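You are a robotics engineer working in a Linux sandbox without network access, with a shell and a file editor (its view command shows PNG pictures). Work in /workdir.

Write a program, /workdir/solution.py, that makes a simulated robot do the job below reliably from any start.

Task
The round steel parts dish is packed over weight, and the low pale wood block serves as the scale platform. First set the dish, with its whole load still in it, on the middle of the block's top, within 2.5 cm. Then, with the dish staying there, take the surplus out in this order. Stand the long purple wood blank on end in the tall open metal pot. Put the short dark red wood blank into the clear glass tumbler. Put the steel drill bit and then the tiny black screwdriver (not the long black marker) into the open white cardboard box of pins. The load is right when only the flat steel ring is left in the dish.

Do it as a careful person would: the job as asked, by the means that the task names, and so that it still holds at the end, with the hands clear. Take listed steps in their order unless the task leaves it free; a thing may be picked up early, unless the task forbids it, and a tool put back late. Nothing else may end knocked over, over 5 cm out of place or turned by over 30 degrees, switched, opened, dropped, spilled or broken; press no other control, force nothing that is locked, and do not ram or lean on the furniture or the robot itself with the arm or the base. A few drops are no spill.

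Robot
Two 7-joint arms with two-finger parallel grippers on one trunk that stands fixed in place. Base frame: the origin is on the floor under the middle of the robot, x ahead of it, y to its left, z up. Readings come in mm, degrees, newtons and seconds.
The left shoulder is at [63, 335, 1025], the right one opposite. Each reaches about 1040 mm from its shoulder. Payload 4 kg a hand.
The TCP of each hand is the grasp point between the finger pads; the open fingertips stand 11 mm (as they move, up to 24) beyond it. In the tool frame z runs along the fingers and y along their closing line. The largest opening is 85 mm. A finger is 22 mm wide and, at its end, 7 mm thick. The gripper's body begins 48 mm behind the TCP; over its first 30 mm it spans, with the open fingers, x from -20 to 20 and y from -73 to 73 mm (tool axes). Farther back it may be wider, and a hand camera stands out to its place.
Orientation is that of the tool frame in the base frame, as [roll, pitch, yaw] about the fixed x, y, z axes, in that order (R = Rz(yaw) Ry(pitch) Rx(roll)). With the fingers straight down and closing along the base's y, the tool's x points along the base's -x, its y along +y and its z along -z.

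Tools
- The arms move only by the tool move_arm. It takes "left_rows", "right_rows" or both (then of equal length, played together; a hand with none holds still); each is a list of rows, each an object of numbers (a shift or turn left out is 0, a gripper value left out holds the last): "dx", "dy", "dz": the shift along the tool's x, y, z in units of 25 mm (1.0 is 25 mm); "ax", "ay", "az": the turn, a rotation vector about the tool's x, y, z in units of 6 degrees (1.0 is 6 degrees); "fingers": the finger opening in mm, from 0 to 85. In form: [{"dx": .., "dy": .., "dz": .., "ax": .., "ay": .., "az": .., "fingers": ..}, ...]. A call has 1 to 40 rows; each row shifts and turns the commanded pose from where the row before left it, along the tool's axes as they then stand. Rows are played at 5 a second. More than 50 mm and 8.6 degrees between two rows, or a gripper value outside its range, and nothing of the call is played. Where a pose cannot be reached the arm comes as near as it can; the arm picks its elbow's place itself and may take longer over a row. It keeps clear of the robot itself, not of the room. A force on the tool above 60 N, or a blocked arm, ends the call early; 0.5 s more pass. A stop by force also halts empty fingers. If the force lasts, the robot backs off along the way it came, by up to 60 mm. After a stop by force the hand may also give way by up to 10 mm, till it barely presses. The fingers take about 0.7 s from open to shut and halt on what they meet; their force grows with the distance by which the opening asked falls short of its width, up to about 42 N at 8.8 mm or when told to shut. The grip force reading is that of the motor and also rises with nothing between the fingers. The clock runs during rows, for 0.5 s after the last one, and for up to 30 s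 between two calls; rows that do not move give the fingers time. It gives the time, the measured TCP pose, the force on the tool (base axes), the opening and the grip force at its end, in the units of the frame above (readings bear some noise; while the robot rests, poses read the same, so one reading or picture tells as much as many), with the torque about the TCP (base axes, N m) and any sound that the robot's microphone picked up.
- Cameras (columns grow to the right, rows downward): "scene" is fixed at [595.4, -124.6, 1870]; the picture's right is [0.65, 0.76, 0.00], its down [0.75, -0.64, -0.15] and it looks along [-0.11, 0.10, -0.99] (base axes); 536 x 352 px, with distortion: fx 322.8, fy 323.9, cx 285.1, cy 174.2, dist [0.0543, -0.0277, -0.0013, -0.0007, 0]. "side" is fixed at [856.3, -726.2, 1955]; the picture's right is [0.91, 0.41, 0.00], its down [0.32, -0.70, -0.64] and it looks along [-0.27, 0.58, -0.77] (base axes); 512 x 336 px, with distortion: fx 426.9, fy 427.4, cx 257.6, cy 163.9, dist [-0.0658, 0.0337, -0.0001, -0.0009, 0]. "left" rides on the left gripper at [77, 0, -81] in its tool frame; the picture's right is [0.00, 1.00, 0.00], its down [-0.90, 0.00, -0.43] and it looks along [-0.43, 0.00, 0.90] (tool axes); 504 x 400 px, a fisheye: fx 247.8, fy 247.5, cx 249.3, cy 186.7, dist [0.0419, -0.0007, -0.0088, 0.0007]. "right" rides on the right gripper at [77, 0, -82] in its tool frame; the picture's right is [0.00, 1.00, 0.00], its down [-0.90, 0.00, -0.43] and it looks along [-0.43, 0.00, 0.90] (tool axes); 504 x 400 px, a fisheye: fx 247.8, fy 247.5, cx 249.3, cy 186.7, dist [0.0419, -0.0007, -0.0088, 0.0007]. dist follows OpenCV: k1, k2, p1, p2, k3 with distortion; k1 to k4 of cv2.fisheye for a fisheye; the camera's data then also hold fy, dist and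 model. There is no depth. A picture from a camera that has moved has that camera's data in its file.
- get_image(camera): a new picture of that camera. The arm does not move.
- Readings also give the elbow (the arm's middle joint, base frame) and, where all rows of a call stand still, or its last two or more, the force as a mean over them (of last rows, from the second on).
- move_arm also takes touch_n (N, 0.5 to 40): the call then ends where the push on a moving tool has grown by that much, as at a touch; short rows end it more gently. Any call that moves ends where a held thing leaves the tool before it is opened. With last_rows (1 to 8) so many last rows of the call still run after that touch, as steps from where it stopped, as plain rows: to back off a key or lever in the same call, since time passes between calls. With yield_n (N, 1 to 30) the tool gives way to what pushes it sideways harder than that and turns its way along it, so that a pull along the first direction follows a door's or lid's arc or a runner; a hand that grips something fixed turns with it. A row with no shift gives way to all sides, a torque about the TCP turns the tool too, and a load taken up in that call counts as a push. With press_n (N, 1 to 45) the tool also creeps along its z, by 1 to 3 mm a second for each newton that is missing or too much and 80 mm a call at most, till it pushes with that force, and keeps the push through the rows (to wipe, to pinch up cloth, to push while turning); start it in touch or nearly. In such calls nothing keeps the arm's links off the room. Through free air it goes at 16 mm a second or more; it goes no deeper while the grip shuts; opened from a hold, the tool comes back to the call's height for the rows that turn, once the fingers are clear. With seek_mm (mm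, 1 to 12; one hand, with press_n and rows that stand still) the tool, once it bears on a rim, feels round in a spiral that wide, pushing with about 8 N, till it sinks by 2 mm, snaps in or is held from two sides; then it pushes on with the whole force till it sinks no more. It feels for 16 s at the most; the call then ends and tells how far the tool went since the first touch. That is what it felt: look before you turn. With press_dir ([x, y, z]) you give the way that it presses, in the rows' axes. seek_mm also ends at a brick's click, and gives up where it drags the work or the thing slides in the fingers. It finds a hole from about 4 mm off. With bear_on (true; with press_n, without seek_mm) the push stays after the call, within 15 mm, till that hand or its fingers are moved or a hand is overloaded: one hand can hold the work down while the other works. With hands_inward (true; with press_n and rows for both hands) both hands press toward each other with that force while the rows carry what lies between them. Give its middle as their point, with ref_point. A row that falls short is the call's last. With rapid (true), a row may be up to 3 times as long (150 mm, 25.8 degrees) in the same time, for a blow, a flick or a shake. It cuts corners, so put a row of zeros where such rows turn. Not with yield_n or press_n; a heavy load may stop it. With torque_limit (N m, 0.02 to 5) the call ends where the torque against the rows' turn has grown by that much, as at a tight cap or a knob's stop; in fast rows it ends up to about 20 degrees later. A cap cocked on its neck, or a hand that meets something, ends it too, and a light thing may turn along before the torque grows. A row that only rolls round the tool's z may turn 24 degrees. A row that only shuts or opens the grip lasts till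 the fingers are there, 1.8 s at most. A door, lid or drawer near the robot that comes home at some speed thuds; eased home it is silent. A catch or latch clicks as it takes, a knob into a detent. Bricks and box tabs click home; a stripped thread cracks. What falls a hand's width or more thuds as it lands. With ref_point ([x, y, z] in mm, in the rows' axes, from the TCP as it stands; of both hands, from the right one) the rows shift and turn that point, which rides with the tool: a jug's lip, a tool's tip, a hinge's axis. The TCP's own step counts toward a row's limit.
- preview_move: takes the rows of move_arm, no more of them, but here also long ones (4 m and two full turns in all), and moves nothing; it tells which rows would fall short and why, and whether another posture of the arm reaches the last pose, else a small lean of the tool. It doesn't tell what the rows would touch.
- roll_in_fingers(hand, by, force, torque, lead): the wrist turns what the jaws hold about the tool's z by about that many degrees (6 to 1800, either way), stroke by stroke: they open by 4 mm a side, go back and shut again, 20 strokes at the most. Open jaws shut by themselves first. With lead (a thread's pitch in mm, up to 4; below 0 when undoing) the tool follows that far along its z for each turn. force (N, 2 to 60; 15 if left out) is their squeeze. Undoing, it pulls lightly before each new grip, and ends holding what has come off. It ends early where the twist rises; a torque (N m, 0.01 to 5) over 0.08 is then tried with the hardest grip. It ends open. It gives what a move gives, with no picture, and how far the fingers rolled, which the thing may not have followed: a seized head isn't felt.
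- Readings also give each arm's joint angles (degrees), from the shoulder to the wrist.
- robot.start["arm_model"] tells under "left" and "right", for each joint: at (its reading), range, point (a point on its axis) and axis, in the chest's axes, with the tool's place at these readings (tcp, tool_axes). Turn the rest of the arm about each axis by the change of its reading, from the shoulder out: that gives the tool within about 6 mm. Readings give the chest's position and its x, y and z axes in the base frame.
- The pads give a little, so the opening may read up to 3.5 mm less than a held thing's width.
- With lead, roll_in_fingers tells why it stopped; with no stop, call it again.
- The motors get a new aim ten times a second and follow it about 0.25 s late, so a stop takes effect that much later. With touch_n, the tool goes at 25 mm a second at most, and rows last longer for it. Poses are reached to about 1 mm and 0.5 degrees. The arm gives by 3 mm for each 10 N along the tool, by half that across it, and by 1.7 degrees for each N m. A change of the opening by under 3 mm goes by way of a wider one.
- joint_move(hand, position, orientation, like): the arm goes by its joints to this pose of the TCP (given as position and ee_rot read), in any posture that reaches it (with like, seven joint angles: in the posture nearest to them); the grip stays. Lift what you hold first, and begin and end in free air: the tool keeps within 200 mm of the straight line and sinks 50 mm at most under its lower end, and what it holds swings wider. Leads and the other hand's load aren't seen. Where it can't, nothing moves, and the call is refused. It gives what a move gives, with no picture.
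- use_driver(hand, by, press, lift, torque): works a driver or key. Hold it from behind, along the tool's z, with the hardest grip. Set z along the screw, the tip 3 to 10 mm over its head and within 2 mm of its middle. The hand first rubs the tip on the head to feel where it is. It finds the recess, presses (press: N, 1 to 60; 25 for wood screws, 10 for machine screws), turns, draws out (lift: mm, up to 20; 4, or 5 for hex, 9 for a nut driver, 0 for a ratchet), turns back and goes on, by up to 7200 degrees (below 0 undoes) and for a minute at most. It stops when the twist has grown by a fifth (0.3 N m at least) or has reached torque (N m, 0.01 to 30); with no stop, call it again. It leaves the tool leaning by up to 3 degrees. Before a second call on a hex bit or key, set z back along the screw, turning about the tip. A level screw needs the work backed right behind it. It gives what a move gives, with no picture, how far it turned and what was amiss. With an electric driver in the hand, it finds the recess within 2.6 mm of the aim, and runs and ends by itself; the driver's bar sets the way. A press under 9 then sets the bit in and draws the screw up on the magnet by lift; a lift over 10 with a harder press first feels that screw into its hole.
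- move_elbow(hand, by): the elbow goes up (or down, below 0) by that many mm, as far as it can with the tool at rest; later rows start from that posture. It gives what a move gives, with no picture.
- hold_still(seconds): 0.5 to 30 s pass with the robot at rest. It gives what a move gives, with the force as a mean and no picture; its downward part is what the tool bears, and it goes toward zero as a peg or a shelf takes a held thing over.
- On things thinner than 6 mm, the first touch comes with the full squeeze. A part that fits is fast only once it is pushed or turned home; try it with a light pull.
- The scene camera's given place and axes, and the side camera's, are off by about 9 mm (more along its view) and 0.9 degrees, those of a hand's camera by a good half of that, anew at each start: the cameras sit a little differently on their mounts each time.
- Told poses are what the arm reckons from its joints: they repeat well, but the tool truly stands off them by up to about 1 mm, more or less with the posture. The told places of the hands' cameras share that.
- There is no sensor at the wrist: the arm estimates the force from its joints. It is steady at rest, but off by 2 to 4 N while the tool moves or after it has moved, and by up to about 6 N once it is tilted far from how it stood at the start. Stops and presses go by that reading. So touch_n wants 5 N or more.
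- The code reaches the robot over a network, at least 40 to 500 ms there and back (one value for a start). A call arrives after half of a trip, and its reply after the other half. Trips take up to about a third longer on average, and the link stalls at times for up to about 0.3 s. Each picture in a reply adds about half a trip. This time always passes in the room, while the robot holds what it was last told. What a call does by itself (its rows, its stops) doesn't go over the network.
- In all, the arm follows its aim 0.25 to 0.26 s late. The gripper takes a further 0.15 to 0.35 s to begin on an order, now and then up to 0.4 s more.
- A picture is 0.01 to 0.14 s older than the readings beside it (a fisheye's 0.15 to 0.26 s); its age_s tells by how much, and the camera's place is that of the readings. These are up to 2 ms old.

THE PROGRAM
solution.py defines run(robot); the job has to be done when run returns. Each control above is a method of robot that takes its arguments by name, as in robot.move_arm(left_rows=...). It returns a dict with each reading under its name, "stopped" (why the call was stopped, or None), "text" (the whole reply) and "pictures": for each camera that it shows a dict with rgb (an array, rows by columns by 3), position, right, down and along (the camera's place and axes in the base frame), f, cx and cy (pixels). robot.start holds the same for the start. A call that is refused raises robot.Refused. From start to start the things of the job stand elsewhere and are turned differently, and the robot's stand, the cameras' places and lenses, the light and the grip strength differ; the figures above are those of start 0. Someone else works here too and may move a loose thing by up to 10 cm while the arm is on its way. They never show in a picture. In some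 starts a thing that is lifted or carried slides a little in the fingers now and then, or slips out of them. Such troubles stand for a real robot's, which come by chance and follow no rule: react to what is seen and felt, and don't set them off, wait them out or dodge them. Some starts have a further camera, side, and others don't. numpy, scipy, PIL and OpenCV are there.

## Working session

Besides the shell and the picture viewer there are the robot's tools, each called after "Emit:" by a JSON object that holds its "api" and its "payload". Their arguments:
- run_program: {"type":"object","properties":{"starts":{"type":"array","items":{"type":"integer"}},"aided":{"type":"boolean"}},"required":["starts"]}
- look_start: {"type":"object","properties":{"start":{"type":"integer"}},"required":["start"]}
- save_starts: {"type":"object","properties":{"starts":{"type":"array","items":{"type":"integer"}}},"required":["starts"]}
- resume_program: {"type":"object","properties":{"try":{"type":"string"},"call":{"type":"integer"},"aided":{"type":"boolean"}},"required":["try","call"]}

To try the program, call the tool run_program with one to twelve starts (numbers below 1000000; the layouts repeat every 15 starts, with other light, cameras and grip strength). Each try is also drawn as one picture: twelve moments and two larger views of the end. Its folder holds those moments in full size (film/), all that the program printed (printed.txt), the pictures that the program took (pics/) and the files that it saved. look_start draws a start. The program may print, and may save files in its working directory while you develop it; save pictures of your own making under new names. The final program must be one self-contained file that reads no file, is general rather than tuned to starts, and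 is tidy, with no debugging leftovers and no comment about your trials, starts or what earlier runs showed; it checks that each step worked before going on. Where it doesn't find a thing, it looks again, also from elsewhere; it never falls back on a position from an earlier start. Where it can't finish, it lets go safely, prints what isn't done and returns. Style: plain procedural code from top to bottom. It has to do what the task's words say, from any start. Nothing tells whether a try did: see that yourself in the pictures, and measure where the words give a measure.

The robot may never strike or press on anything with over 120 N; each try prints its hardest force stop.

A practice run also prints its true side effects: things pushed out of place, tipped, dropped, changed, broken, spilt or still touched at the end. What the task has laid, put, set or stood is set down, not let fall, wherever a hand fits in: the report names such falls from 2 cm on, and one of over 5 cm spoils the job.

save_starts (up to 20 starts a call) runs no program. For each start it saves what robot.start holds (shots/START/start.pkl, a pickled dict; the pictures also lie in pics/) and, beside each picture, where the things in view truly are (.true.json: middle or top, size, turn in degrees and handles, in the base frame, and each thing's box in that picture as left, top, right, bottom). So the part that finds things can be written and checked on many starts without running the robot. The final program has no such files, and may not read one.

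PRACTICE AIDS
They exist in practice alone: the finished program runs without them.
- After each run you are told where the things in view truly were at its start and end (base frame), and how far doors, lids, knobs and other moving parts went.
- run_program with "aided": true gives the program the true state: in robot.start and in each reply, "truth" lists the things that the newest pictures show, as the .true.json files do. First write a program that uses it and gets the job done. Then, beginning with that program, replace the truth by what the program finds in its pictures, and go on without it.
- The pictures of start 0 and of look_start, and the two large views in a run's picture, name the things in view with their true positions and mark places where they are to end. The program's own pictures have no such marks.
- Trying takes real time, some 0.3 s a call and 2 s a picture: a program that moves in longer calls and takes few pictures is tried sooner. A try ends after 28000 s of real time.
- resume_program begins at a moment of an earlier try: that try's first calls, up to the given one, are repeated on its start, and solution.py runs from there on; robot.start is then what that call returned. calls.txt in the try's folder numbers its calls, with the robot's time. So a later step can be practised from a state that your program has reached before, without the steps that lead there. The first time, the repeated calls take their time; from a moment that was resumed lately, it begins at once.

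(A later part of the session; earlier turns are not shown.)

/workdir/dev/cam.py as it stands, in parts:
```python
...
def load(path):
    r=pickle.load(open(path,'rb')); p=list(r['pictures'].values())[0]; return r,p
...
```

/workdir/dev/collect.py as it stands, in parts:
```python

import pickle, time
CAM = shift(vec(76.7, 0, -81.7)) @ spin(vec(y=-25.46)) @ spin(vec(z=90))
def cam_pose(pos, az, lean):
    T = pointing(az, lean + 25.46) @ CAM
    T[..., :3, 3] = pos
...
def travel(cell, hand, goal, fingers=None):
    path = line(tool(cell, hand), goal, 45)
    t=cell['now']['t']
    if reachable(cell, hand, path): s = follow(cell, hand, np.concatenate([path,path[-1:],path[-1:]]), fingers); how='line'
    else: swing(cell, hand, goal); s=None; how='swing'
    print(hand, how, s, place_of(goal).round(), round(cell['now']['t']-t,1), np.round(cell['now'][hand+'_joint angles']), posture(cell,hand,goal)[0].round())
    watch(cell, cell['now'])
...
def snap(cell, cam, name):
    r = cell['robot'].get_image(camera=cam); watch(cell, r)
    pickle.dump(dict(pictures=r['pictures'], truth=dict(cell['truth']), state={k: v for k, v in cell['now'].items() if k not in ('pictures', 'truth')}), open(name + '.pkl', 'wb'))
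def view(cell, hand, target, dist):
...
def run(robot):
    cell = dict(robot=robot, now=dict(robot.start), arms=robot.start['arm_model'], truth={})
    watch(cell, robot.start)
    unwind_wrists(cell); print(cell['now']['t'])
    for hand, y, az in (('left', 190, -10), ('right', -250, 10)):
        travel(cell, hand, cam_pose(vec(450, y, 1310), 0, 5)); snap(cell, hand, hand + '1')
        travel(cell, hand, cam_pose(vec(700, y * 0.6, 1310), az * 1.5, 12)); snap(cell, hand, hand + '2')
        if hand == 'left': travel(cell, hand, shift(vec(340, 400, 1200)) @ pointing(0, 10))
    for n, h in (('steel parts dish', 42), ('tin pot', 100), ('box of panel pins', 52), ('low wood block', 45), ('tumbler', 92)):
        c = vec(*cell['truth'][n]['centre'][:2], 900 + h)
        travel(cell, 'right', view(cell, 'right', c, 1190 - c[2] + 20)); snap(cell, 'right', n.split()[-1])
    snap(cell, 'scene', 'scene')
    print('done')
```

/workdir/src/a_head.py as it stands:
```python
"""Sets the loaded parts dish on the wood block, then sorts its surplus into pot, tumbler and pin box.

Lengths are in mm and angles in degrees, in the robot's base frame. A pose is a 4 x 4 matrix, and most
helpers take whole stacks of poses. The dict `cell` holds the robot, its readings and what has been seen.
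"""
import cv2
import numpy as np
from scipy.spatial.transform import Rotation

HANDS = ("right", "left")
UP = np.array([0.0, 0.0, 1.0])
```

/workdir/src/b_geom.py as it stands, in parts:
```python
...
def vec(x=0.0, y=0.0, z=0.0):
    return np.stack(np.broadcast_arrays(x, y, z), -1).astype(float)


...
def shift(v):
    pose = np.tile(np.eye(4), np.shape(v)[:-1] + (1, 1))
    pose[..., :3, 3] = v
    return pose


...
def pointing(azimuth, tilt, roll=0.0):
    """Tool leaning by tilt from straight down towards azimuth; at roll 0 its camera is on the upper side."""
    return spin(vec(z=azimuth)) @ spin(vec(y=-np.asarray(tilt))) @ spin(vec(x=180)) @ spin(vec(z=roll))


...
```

Emit:
{"api": "run_program", "payload": {"starts": [16,17,18,19,20,21], "aided": true}}

```text
start 16: the program ran to its end; ended at 36 s after 31 calls; force stops 0; side effects: none; picture: runs/006_start16/film.png
truly, at the start (base frame, mm): steel parts dish middle [612.0, 170.0, 921.0], turned -90.0 degrees; low wood block middle [646.0, -51.0, 922.0], turned 99.0 degrees; purple wood blank middle [612.0, 169.0, 936.0], turned -90.0 degrees; tin pot middle [829.0, 223.0, 950.0], turned 80.0 degrees; red hardwood blank middle [642.0, 177.0, 924.0], turned -91.0 degrees; tumbler middle [583.0, -301.0, 946.0], turned -175.0 degrees; 20 mm Forstner bit middle [606.0, 148.0, 922.0], turned -109.0 degrees; box of panel pins middle [463.0, 202.0, 926.0], turned -77.0 degrees; mini screwdriver middle [612.0, 207.0, 918.0], turned -87.0 degrees; wax tin lid middle [582.0, 400.0, 931.0], turned -90.0 degrees
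truly, at the end (base frame, mm): steel parts dish middle [612.0, 170.0, 921.0], turned -90.0 degrees; low wood block middle [646.0, -51.0, 922.0], turned 99.0 degrees; purple wood blank middle [612.0, 169.0, 936.0], turned -90.0 degrees; tin pot middle [829.0, 223.0, 950.0], turned 80.0 degrees; red hardwood blank middle [642.0, 177.0, 924.0], turned -91.0 degrees; tumbler middle [583.0, -301.0, 946.0], turned -175.0 degrees; 20 mm Forstner bit middle [606.0, 148.0, 922.0], turned -109.0 degrees; box of panel pins middle [463.0, 202.0, 926.0], turned -77.0 degrees; mini screwdriver middle [612.0, 207.0, 918.0], turned -87.0 degrees; black marker cap middle [532.0, -424.0, 907.0], turned -167.0 degrees; black marker middle [546.0, -482.0, 906.0], turned -167.0 degrees; battery charger middle [792.0, -270.0, 920.0], turned -90.0 degrees; top tool unit drawer middle [659.0, -360.0, 779.0], slid to 0.0 (shut 0.0, open 475.0); wax tin lid middle [582.0, 400.0, 931.0], turned -90.0 degrees; wax tin middle [582.0, 400.0, 916.0], turned -90.0 degrees; cotton rag middle [595.0, 608.0, 901.0], its own corners [[482.0, 697.0, 901.0], [504.0, 501.0, 901.0], [701.0, 522.0, 901.0], [680.0, 718.0, 901.0]], 100% lying open
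truly, parts that move: top tool unit drawer slides from 0 (shut) to 475 (open) mm: 0 at the start, 0 to 0 on the way, 0 at the end
3.2
left line None [ 425.  190. 1201.] 2.5 [-57. -23. -54.  92. -20.  71.   2.] [ 35.  -9.   0.  94.  18.  70. -38.]
left line None [ 689.  117. 1198.] 3.3 [-130.  -33. -112.   60.  -45.   68.   22.] [21. 23.  0. 62.  4. 58. -7.]
left line None [ 340.  400. 1200.] 4.0 [-80. -14. -43.  86. -16.  96.  35.] [-17. -10.   0.  88.  -3.  92.  16.]
right line None [ 425. -250. 1201.] 2.6 [ 58. -15.  25.  97.  23.  71. -35.] [ 22. -12.  -0.  97.  12.  68. -24.]
right line None [ 689. -153. 1198.] 3.2 [ 39.  23.  39.  65. -22.  60.  13.] [17. 21. -0. 64.  1. 57. -2.]
right line None [ 559.  122. 1101.] 3.4 [ 55.  34.  28.  58. -20.  67.  12.] [43. 33. -0. 57. -0. 65.  0.]
right line None [ 749.  165. 1067.] 2.7 [ 45.  47.  24.  54. -31.  34.  18.] [36. 46. -0. 53. -0. 31.  0.]
right line None [ 434.  163. 1109.] 3.4 [ 66.  31.  27.  57. -17.  77.  10.] [53. 31. -0. 56. -0. 76.  0.]
right line None [ 602.  -72. 1109.] 3.1 [ 44.  29.  34.  63. -20.  75.  13.] [26. 27. -0. 62. -0. 73.  0.]
right line None [ 534. -304. 1109.] 3.2 [ 40.  12.  47.  88. -12.  68.  12.] [ 4.  9.  0. 87. -0. 66.  0.]
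done

start 17: the program ran to its end; ended at 38 s after 31 calls; force stops 0; side effects: none; picture: runs/006_start17/film.png
truly, at the start (base frame, mm): steel parts dish middle [612.0, 120.0, 921.0], turned -90.0 degrees; low wood block middle [674.0, -199.0, 922.0], turned 174.0 degrees; purple wood blank middle [612.0, 119.0, 936.0], turned -90.0 degrees; tin pot middle [873.0, -188.0, 950.0], turned 22.0 degrees; red hardwood blank middle [642.0, 127.0, 924.0], turned -91.0 degrees; tumbler middle [517.0, -235.0, 946.0], turned -103.0 degrees; 20 mm Forstner bit middle [606.0, 98.0, 922.0], turned -109.0 degrees; box of panel pins middle [472.0, -101.0, 926.0], turned 4.0 degrees; mini screwdriver middle [612.0, 157.0, 918.0], turned -87.0 degrees; opener plate middle [612.0, 120.0, 915.0], turned -91.0 degrees; wax tin lid middle [582.0, 350.0, 931.0], turned -90.0 degrees; wax tin middle [582.0, 350.0, 916.0], turned -90.0 degrees
truly, at the end (base frame, mm): steel parts dish middle [612.0, 120.0, 921.0], turned -90.0 degrees; low wood block middle [674.0, -199.0, 922.0], turned 174.0 degrees; purple wood blank middle [612.0, 119.0, 936.0], turned -90.0 degrees; tin pot middle [873.0, -188.0, 950.0], turned 22.0 degrees; red hardwood blank middle [642.0, 127.0, 924.0], turned -91.0 degrees; tumbler middle [517.0, -235.0, 946.0], turned -103.0 degrees; 20 mm Forstner bit middle [606.0, 98.0, 922.0], turned -109.0 degrees; box of panel pins middle [472.0, -101.0, 926.0], turned 4.0 degrees; mini screwdriver middle [612.0, 157.0, 918.0], turned -87.0 degrees; black marker cap middle [532.0, -474.0, 907.0], turned -167.0 degrees; wax tin lid middle [582.0, 350.0, 931.0], turned -90.0 degrees; black marker middle [546.0, -532.0, 906.0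], turned -167.0 degrees; wax tin middle [582.0, 350.0, 916.0], turned -90.0 degrees; battery charger middle [792.0, -320.0, 920.0], turned -90.0 degrees; cotton rag middle [595.0, 558.0, 901.0], its own corners [[482.0, 647.0, 901.0], [504.0, 451.0, 901.0], [701.0, 472.0, 901.0], [680.0, 668.0, 901.0]], 100% lying open; opener plate middle [612.0, 120.0, 915.0], turned -91.0 degrees
3.3
left line None [ 425.  190. 1201.] 2.7 [ 71. -11.  29.  94.  26.  73. -44.] [ 35.  -9.   0.  94.  18.  70. -38.]
left line None [ 689.  117. 1198.] 3.6 [ 42.  25.  40.  62. -22.  61.   8.] [21. 23.  0. 62.  4. 58. -7.]
left line None [ 340.  400. 1200.] 4.0 [ 47. -18.  42.  89.  12.  93.  -3.] [-16. -10.   0.  88.  -3.  93.  16.]
right line None [ 425. -250. 1201.] 2.7 [ 22. -13.   1.  97.  11.  67. -23.] [ 22. -12.  -0.  97.  12.  68. -24.]
right line None [ 689. -153. 1198.] 3.4 [18. 21.  3. 64. -1. 58. -0.] [17. 21.  0. 64.  1. 57. -2.]
right line None [ 575.   89. 1109.] 3.4 [38. 38. -2. 43.  2. 81. -0.] [40. 38. -0. 43. -0. 82.  0.]
right line None [ 797. -202. 1091.] 3.9 [11. 39.  4. 51. -4. 56.  3.] [10. 38. -0. 52. -0. 56.  0.]
right line None [ 430. -125. 1109.] 3.8 [22.  2. -6. 95.  0. 65.  1.] [30.  2.  0. 95. -0. 65.  0.]
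right line None [ 627. -210. 1109.] 3.1 [13. 24.  2. 66. -1. 72.  2.] [12. 24. -0. 67. -0. 72.  0.]
right line None [ 469. -245. 1109.] 2.8 [12.  2.  1. 96. -0. 65.  1.] [12.  2.  0. 96. -0. 65.  0.]
done

start 18: the program ran to its end; ended at 34 s after 31 calls; force stops 0; side effects: none; picture: runs/006_start18/film.png
truly, at the start (base frame, mm): steel parts dish middle [662.0, 120.0, 921.0], turned -90.0 degrees; low wood block middle [672.0, -270.0, 922.0], turned 139.0 degrees; purple wood blank middle [662.0, 119.0, 936.0], turned -90.0 degrees; tin pot middle [938.0, -80.0, 950.0], turned 67.0 degrees; red hardwood blank middle [692.0, 127.0, 924.0], turned -91.0 degrees; tumbler middle [521.0, -194.0, 946.0], turned 8.0 degrees; 20 mm Forstner bit middle [656.0, 98.0, 922.0], turned -109.0 degrees; box of panel pins middle [732.0, -90.0, 926.0], turned -51.0 degrees; mini screwdriver middle [662.0, 157.0, 918.0], turned -87.0 degrees; cotton rag middle [645.0, 558.0, 901.0], its own corners [[532.0, 647.0, 901.0], [554.0, 451.0, 901.0], [751.0, 472.0, 901.0], [730.0, 668.0, 901.0]], 100% lying open
truly, at the end (base frame, mm): steel parts dish middle [662.0, 120.0, 921.0], turned -90.0 degrees; low wood block middle [672.0, -270.0, 922.0], turned 139.0 degrees; purple wood blank middle [662.0, 119.0, 936.0], turned -90.0 degrees; tin pot middle [938.0, -80.0, 950.0], turned 67.0 degrees; red hardwood blank middle [692.0, 127.0, 924.0], turned -91.0 degrees; tumbler middle [521.0, -194.0, 946.0], turned 8.0 degrees; 20 mm Forstner bit middle [656.0, 98.0, 922.0], turned -109.0 degrees; box of panel pins middle [732.0, -90.0, 926.0], turned -51.0 degrees; mini screwdriver middle [662.0, 157.0, 918.0], turned -87.0 degrees; black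 marker cap middle [582.0, -474.0, 907.0], turned -167.0 degrees; wax tin lid middle [632.0, 350.0, 931.0], turned -90.0 degrees; black marker middle [596.0, -533.0, 906.0], turned -167.0 degrees; wax tin middle [632.0, 350.0, 916.0], turned -90.0 degrees; opener plate middle [662.0, 120.0, 915.0], turned -91.0 degrees; battery charger middle [842.0, -320.0, 920.0], turned -90.0 degrees
truly, parts that move: top tool unit drawer slides from 0 (shut) to 475 (open) mm: 0 at the start, 0 to 0 on the way, 0 at the end
3.4
left line None [ 425.  190. 1201.] 3.2 [-74. -35. -50.  92. -38.  81.  18.] [ 35.  -8.   0.  93.  18.  70. -37.]
left line None [ 689.  117. 1198.] 3.1 [-128.  -38.  -99.   60.  -57.   75.   26.] [21. 23.  0. 60.  4. 59. -7.]
left line None [ 340.  400. 1200.] 3.7 [-95. -18. -48.  87. -21.  98.  43.] [-16. -10.  -0.  88.  -3.  92.  16.]
right line None [ 425. -250. 1201.] 2.6 [ 31. -13.   7.  97.  15.  68. -26.] [ 22. -12.  -0.  97.  12.  68. -24.]
right line None [ 689. -153. 1198.] 3.1 [23. 21. 11. 64. -6. 58.  3.] [17. 21. -0. 64.  1. 57. -2.]
right line None [ 605.   77. 1101.] 2.9 [39. 33.  5. 56. -4. 66.  3.] [37. 34. -0. 55. -0. 65.  0.]
right line None [ 853. -105. 1080.] 3.2 [19. 46.  8. 44. -9. 48.  5.] [16. 46. -0. 45. -0. 48.  0.]
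right line None [ 686. -107. 1109.] 2.5 [23. 38.  8. 43. -6. 82.  3.] [20. 38. -0. 43. -0. 82.  0.]
right line None [ 624. -275. 1109.] 2.5 [13. 22. 13. 70. -7. 71.  6.] [ 6. 22.  0. 70. -0. 71.  0.]
right line None [ 475. -208. 1109.] 2.6 [23.  4.  7. 94. -1. 65.  2.] [17.  4.  0. 94. -0. 65.  0.]
done

start 19: the program ran to its end; ended at 32 s after 31 calls; force stops 0; side effects: none; picture: runs/006_start19/film.png
truly, at the start (base frame, mm): steel parts dish middle [662.0, 170.0, 921.0], turned -90.0 degrees; low wood block middle [616.0, -8.0, 922.0], turned 158.0 degrees; purple wood blank middle [662.0, 169.0, 936.0], turned -90.0 degrees; tin pot middle [943.0, 31.0, 950.0], turned -147.0 degrees; red hardwood blank middle [692.0, 177.0, 924.0], turned -91.0 degrees; tumbler middle [543.0, -249.0, 946.0], turned -124.0 degrees; 20 mm Forstner bit middle [656.0, 148.0, 922.0], turned -109.0 degrees; box of panel pins middle [509.0, 202.0, 926.0], turned 77.0 degrees; mini screwdriver middle [662.0, 207.0, 918.0], turned -87.0 degrees; opener plate middle [662.0, 170.0, 915.0], turned -91.0 degrees
truly, at the end (base frame, mm): steel parts dish middle [662.0, 170.0, 921.0], turned -90.0 degrees; low wood block middle [616.0, -8.0, 922.0], turned 158.0 degrees; purple wood blank middle [662.0, 169.0, 936.0], turned -90.0 degrees; tin pot middle [943.0, 31.0, 950.0], turned -147.0 degrees; red hardwood blank middle [692.0, 177.0, 924.0], turned -91.0 degrees; tumbler middle [543.0, -249.0, 946.0], turned -124.0 degrees; 20 mm Forstner bit middle [656.0, 148.0, 922.0], turned -109.0 degrees; box of panel pins middle [509.0, 202.0, 926.0], turned 77.0 degrees; mini screwdriver middle [662.0, 207.0, 918.0], turned -87.0 degrees; black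 marker cap middle [582.0, -424.0, 907.0], turned -167.0 degrees; black marker middle [596.0, -483.0, 906.0], turned -167.0 degrees; wax tin lid middle [632.0, 400.0, 931.0], turned -90.0 degrees; battery charger middle [842.0, -270.0, 920.0], turned -90.0 degrees; wax tin middle [632.0, 400.0, 916.0], turned -90.0 degrees
3.5
left line None [ 425.  190. 1201.] 2.3 [ 23.  -8.  -9.  94.  15.  69. -34.] [ 35.  -8.   0.  94.  18.  70. -38.]
left line None [ 689.  117. 1198.] 2.9 [17. 23. -6. 61.  8. 59. -9.] [21. 23.  0. 61.  4. 58. -7.]
left line None [ 340.  400. 1200.] 3.4 [ -6. -10.  10.  88.  -1.  92.  15.] [-16. -10.  -0.  88.  -3.  92.  16.]
right line None [ 425. -250. 1201.] 2.6 [ 57. -15.  25.  97.  23.  71. -34.] [ 22. -13.  -0.  97.  12.  68. -24.]
right line None [ 689. -153. 1198.] 2.8 [ 38.  23.  38.  65. -22.  59.  12.] [17. 21. -0. 64.  1. 57. -2.]
right line None [ 607.  124. 1101.] 2.9 [ 50.  40.  27.  46. -21.  72.  10.] [40. 39.  0. 46. -0. 70.  0.]
right line None [ 852.   -7. 1067.] 2.8 [ 32.  48.  26.  51. -32.  36.  18.] [23. 47.  0. 51. -0. 32.  0.]
right line None [ 478.  165. 1109.] 3.4 [ 60.  35.  24.  50. -17.  80.   9.] [50. 35.  0. 48. -0. 79.  0.]
right line None [ 574.  -33. 1109.] 2.5 [ 48.  28.  33.  64. -18.  75.  13.] [31. 26.  0. 63. -0. 73.  0.]
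right line None [ 495. -258. 1109.] 2.6 [45.  5. 40. 93. -5. 66.  6.] [10.  5. -0. 93. -0. 65.  0.]
done

start 20: the program ran to its end; ended at 36 s after 31 calls; force stops 0; side effects: none; picture: runs/006_start20/film.png
truly, at the start (base frame, mm): steel parts dish middle [612.0, 120.0, 921.0], turned -90.0 degrees; low wood block middle [491.0, -180.0, 922.0], turned 89.0 degrees; purple wood blank middle [612.0, 119.0, 936.0], turned -90.0 degrees; tin pot middle [896.0, 82.0, 950.0], turned -166.0 degrees; red hardwood blank middle [642.0, 127.0, 924.0], turned -91.0 degrees; tumbler middle [677.0, -228.0, 946.0], turned 2.0 degrees; 20 mm Forstner bit middle [606.0, 98.0, 922.0], turned -109.0 degrees; box of panel pins middle [549.0, -59.0, 926.0], turned 67.0 degrees; mini screwdriver middle [612.0, 157.0, 918.0], turned -87.0 degrees; opener plate middle [612.0, 120.0, 915.0], turned -91.0 degrees; wax tin lid middle [582.0, 350.0, 931.0], turned -90.0 degrees; wax tin middle [582.0, 350.0, 916.0], turned -90.0 degrees
truly, at the end (base frame, mm): steel parts dish middle [612.0, 120.0, 921.0], turned -90.0 degrees; low wood block middle [491.0, -180.0, 922.0], turned 89.0 degrees; purple wood blank middle [612.0, 119.0, 936.0], turned -90.0 degrees; tin pot middle [896.0, 82.0, 950.0], turned -166.0 degrees; red hardwood blank middle [642.0, 127.0, 924.0], turned -91.0 degrees; tumbler middle [677.0, -228.0, 946.0], turned 2.0 degrees; 20 mm Forstner bit middle [606.0, 98.0, 922.0], turned -109.0 degrees; box of panel pins middle [549.0, -59.0, 926.0], turned 67.0 degrees; mini screwdriver middle [612.0, 157.0, 918.0], turned -87.0 degrees; battery charger middle [792.0, -320.0, 920.0], turned -90.0 degrees; black marker cap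 middle [532.0, -474.0, 907.0], turned -167.0 degrees; wax tin lid middle [582.0, 350.0, 931.0], turned -90.0 degrees; top tool unit drawer middle [659.0, -410.0, 779.0], slid to 0.0 (shut 0.0, open 475.0); black marker middle [546.0, -532.0, 906.0], turned -167.0 degrees; wax tin middle [582.0, 350.0, 916.0], turned -90.0 degrees; opener plate middle [612.0, 120.0, 915.0], turned -91.0 degrees
truly, parts that move: top tool unit drawer slides from 0 (shut) to 475 (open) mm: 0 at the start, 0 to 0 on the way, 0 at the end
3.4
left line None [ 425.  190. 1201.] 2.7 [ 26.  -8.  -6.  94.  16.  69. -35.] [ 35.  -8.   0.  94.  18.  70. -38.]
left line None [ 689.  117. 1198.] 3.3 [18. 23. -3. 61.  5. 59. -7.] [21. 23. -0. 62.  4. 58. -7.]
left line None [ 340.  400. 1200.] 3.8 [ -2. -10.  12.  88.  -0.  92.  14.] [-16. -10.  -0.  88.  -3.  92.  16.]
right line None [ 425. -250. 1201.] 2.7 [ 57. -15.  25.  97.  23.  71. -34.] [ 22. -12.  -0.  97.  12.  68. -24.]
right line None [ 689. -153. 1198.] 3.4 [ 38.  23.  37.  65. -21.  60.  12.] [17. 21. -0. 64.  1. 57. -2.]
right line None [ 575.   89. 1109.] 3.2 [ 50.  39.  28.  45. -20.  82.  10.] [40. 38. -0. 43. -0. 81.  0.]
right line None [ 817.   42. 1080.] 3.0 [ 34.  51.  28.  37. -29.  54.  11.] [27. 50. -0. 36. -0. 52.  0.]
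right line None [ 507.  -83. 1109.] 3.6 [ 52.  15.  32.  82. -11.  68.  10.] [30. 14.  0. 81. -0. 67.  0.]
right line None [ 445. -197. 1109.] 2.5 [52. -1. 33. 98. -0. 65.  1.] [20.  0. -0. 97. -0. 65.  0.]
right line None [ 629. -236. 1109.] 3.0 [ 33.  26.  41.  68. -21.  74.  15.] [10. 23. -0. 68. -0. 71.  0.]
done

start 21: the program ran to its end; ended at 29 s after 31 calls; force stops 0; side effects: none; picture: runs/006_start21/film.png
truly, at the start (base frame, mm): steel parts dish middle [662.0, 170.0, 921.0], turned -90.0 degrees; low wood block middle [551.0, -130.0, 922.0], turned 126.0 degrees; purple wood blank middle [662.0, 169.0, 936.0], turned -90.0 degrees; tin pot middle [845.0, -130.0, 950.0], turned 117.0 degrees; red hardwood blank middle [692.0, 177.0, 924.0], turned -91.0 degrees; tumbler middle [518.0, -318.0, 946.0], turned -161.0 degrees; 20 mm Forstner bit middle [656.0, 148.0, 922.0], turned -109.0 degrees; box of panel pins middle [629.0, 33.0, 926.0], turned 10.0 degrees; mini screwdriver middle [662.0, 207.0, 918.0], turned -87.0 degrees; opener plate middle [662.0, 170.0, 915.0], turned -91.0 degrees
truly, at the end (base frame, mm): steel parts dish middle [662.0, 170.0, 921.0], turned -90.0 degrees; low wood block middle [551.0, -130.0, 922.0], turned 126.0 degrees; purple wood blank middle [662.0, 169.0, 936.0], turned -90.0 degrees; tin pot middle [845.0, -130.0, 950.0], turned 117.0 degrees; red hardwood blank middle [692.0, 177.0, 924.0], turned -91.0 degrees; tumbler middle [518.0, -318.0, 946.0], turned -161.0 degrees; 20 mm Forstner bit middle [656.0, 148.0, 922.0], turned -109.0 degrees; box of panel pins middle [629.0, 33.0, 926.0], turned 10.0 degrees; mini screwdriver middle [662.0, 207.0, 918.0], turned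 -87.0 degrees; black marker cap middle [582.0, -424.0, 907.0], turned -167.0 degrees; black marker middle [596.0, -482.0, 906.0], turned -167.0 degrees; wax tin lid middle [632.0, 400.0, 931.0], turned -90.0 degrees; wax tin middle [632.0, 400.0, 916.0], turned -90.0 degrees; top tool unit drawer middle [709.0, -360.0, 779.0], slid to 0.0 (shut 0.0, open 475.0); battery charger middle [842.0, -270.0, 920.0], turned -90.0 degrees
truly, parts that move: top tool unit drawer slides from 0 (shut) to 475 (open) mm: 0 at the start, 0 to 0 on the way, 0 at the end
3.2
left line None [ 425.  190. 1201.] 2.3 [ 28.  -9.  -4.  94.  16.  69. -35.] [ 35.  -8.   0.  94.  18.  70. -38.]
left line None [ 689.  117. 1198.] 2.7 [20. 23. -1. 61.  4. 59. -6.] [21. 23.  0. 62.  4. 58. -7.]
left line None [ 340.  400. 1200.] 3.2 [  4. -11.  16.  88.   1.  92.  12.] [-16. -10.  -0.  88.  -3.  92.  16.]
right line None [ 425. -250. 1201.] 2.3 [ 65. -16.  29.  97.  26.  72. -37.] [ 22. -12.  -0.  97.  12.  68. -24.]
right line None [ 689. -153. 1198.] 2.7 [ 42.  24.  45.  65. -27.  61.  16.] [17. 21.  0. 64.  1. 57. -2.]
right line None [ 607.  124. 1101.] 2.6 [ 52.  41.  34.  46. -27.  73.  12.] [40. 39. -0. 46. -0. 70.  0.]
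right line None [ 771. -149. 1091.] 2.9 [ 32.  39.  40.  57. -34.  59.  18.] [15. 36. -0. 57. -0. 54.  0.]
right line None [ 588.    6. 1109.] 2.4 [ 50.  33.  37.  57. -24.  78.  14.] [33. 31.  0. 55. -0. 76.  0.]
right line None [ 506. -149. 1109.] 2.1 [ 57.  12.  44.  87. -12.  68.  12.] [23. 10.  0. 86. -0. 66.  0.]
right line None [ 469. -320. 1109.] 2.0 [51. -1. 49. 98.  1. 65.  0.] [ 2.  0.  0. 97. -0. 65.  0.]
done
```

```bash
cd /workdir; grep -h MOVED runs/*/printed.txt; d=$(ls -d runs/* | tail -1); cat $d/printed.txt
```

```text
3.2
left line None [ 425.  190. 1201.] 2.3 [ 28.  -9.  -4.  94.  16.  69. -35.] [ 35.  -8.   0.  94.  18.  70. -38.]
left line None [ 689.  117. 1198.] 2.7 [20. 23. -1. 61.  4. 59. -6.] [21. 23.  0. 62.  4. 58. -7.]
left line None [ 340.  400. 1200.] 3.2 [  4. -11.  16.  88.   1.  92.  12.] [-16. -10.  -0.  88.  -3.  92.  16.]
right line None [ 425. -250. 1201.] 2.3 [ 65. -16.  29.  97.  26.  72. -37.] [ 22. -12.  -0.  97.  12.  68. -24.]
right line None [ 689. -153. 1198.] 2.7 [ 42.  24.  45.  65. -27.  61.  16.] [17. 21.  0. 64.  1. 57. -2.]
right line None [ 607.  124. 1101.] 2.6 [ 52.  41.  34.  46. -27.  73.  12.] [40. 39. -0. 46. -0. 70.  0.]
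right line None [ 771. -149. 1091.] 2.9 [ 32.  39.  40.  57. -34.  59.  18.] [15. 36. -0. 57. -0. 54.  0.]
right line None [ 588.    6. 1109.] 2.4 [ 50.  33.  37.  57. -24.  78.  14.] [33. 31.  0. 55. -0. 76.  0.]
right line None [ 506. -149. 1109.] 2.1 [ 57.  12.  44.  87. -12.  68.  12.] [23. 10.  0. 86. -0. 66.  0.]
right line None [ 469. -320. 1109.] 2.0 [51. -1. 49. 98.  1. 65.  0.] [ 2.  0.  0. 97. -0. 65.  0.]
done
```

```bash
cd /workdir; cat > dev/sheet2.py <<'E'
import sys,pickle,cv2,numpy as np,glob
out=sys.argv[1]; sc=float(sys.argv[2]); cols=int(sys.argv[3]); ims=[]
for f in sys.argv[4:]:
    r=pickle.load(open(f,'rb'))
    for c,p in r['pictures'].items():
        im=np.zeros((400,504,3),np.uint8); a=p['rgb'][:,:504,::-1]; im[:a.shape[0],:a.shape[1]]=a
        im=cv2.resize(im,None,fx=sc,fy=sc,interpolation=cv2.INTER_CUBIC if sc>1 else cv2.INTER_AREA); cv2.putText(im,f[-24:-4],(5,15),0,0.5,(0,255,255),1); ims.append(im)
while len(ims)%cols: ims.append(ims[0]*0)
cv2.imwrite(out,np.vstack([np.hstack(ims[i:i+cols]) for i in range(0,len(ims),cols)]))
E
python3 dev/sheet2.py viz/a.png 0.9 4 runs/006_start1[679]/{left,right}[12].pkl runs/006_start18/{pot,pins,tumbler,block}.pkl
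```

```text
(no output)
```

View /workdir/viz/a.png

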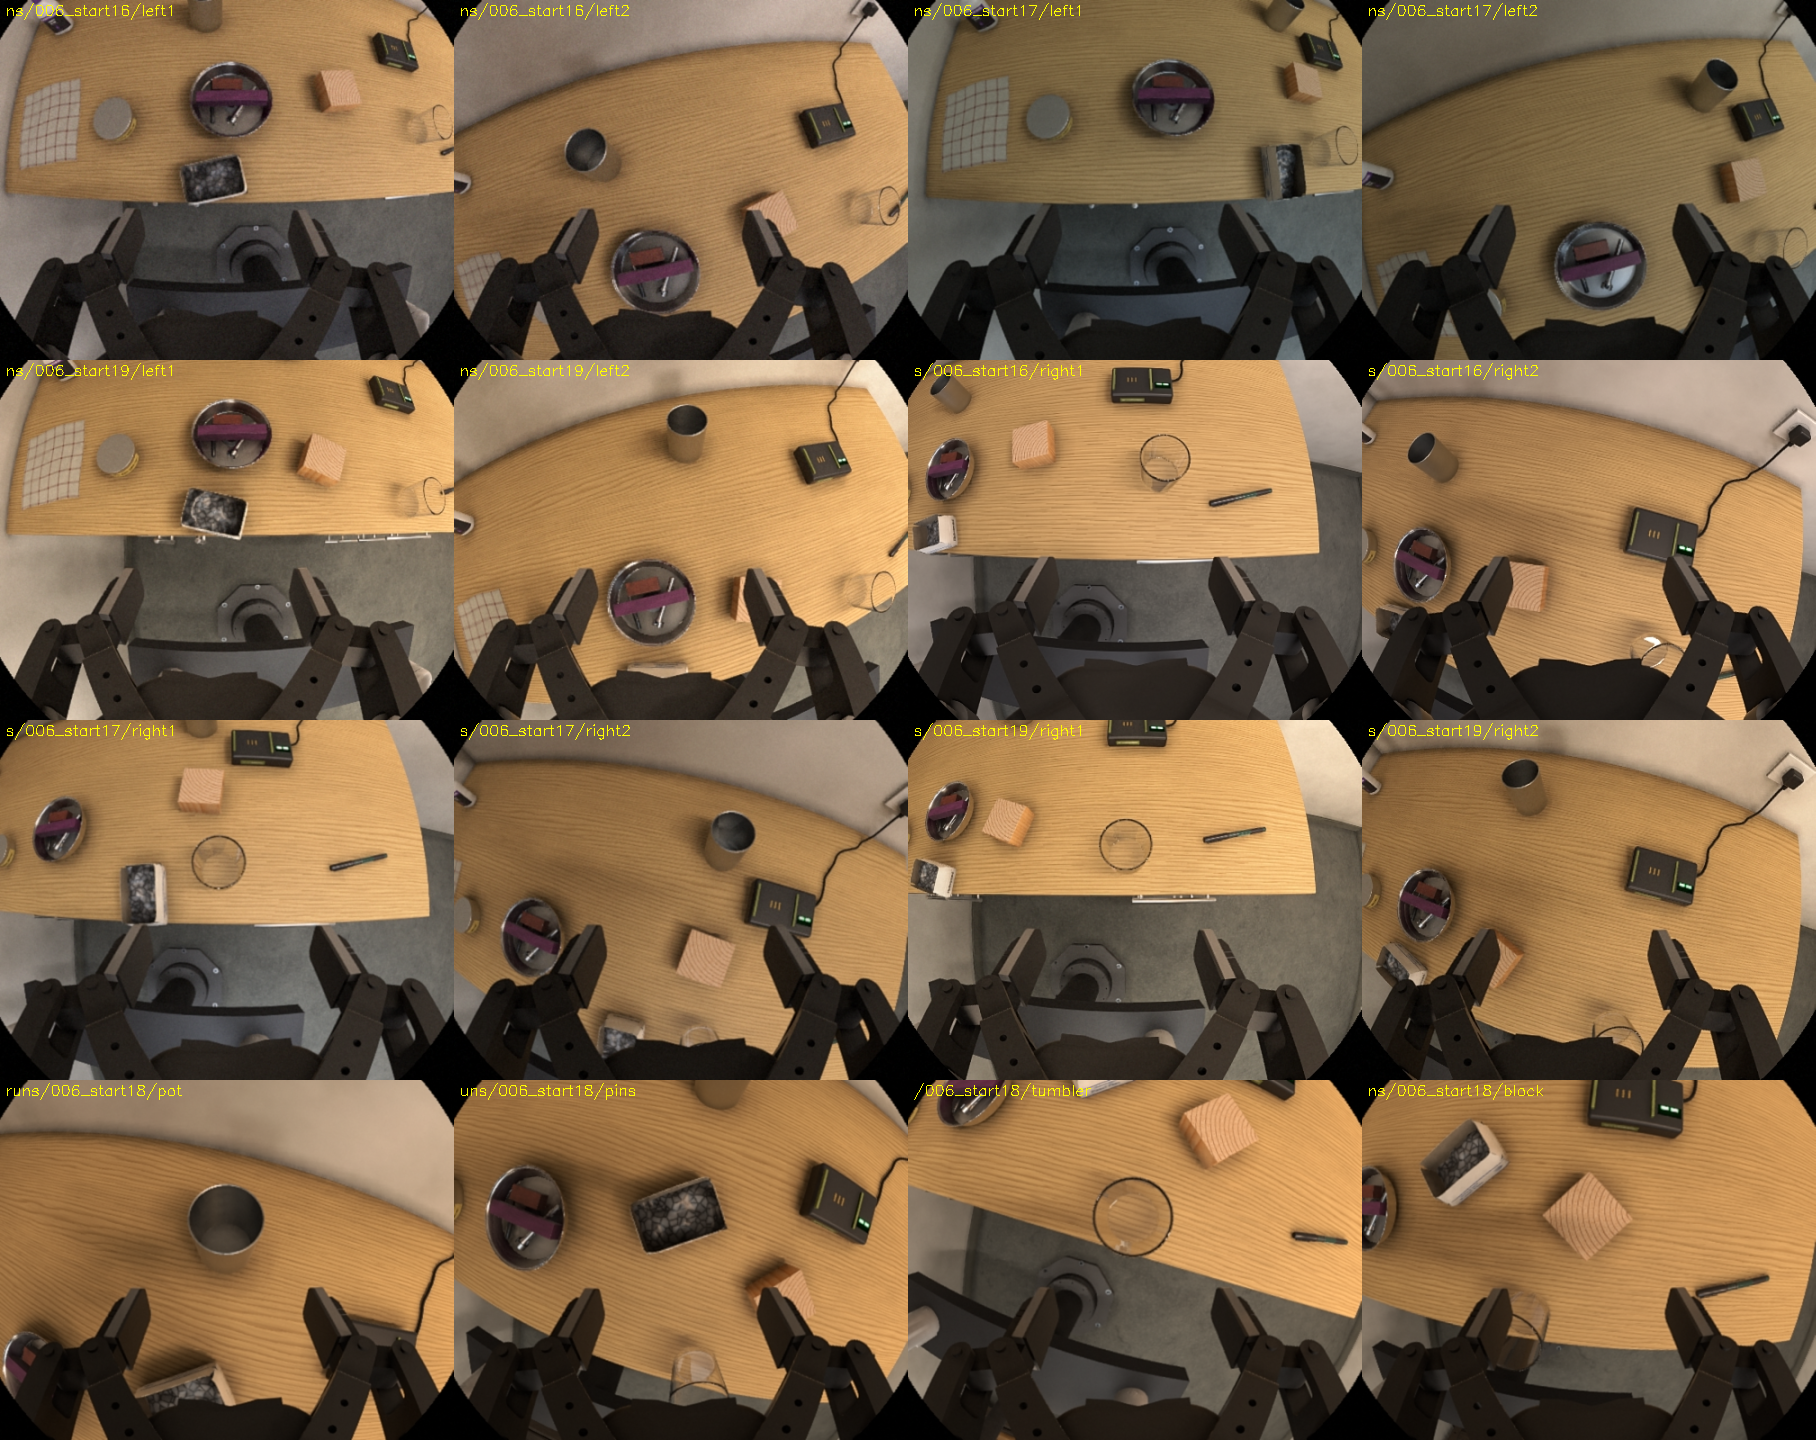

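```bash
cd /workdir; python3 - <<'E'
s=open('dev/collect.py').read()
s=s.replace("import pickle, time","import pickle, time\ndef print(*a):\n    open('log.txt','a').write(' '.join(map(str,a))+'\\n')")
s=s.replace("vec(450, y, 1310), 0, 5)","vec(520, y, 1330), 0, 0)").replace("vec(340, 400, 1200)","vec(420, 400, 1200)")
s=s.replace("""    snap(cell, 'scene', 'scene')
""","""    snap(cell, 'scene', 'scene')
    if abs(cell['truth']['tumbler']['centre'][1]+202)<2 and cell['truth']['tumbler']['centre'][0]>600:
        travel(cell,'right',shift(vec(540,-20,1090))@pointing(0,0),22)
        travel(cell,'left',shift(vec(540,220,1170))@pointing(-90,100)); snap(cell,'left','hand1')
        travel(cell,'right',shift(vec(540,-20,1090))@pointing(90,0),22); snap(cell,'left','hand2')
""")
open('dev/collect.py','w').write(s)
E
cat src/a_head.py src/b_geom.py src/c_move.py dev/collect.py > solution.py
```

```text
(no output)
```

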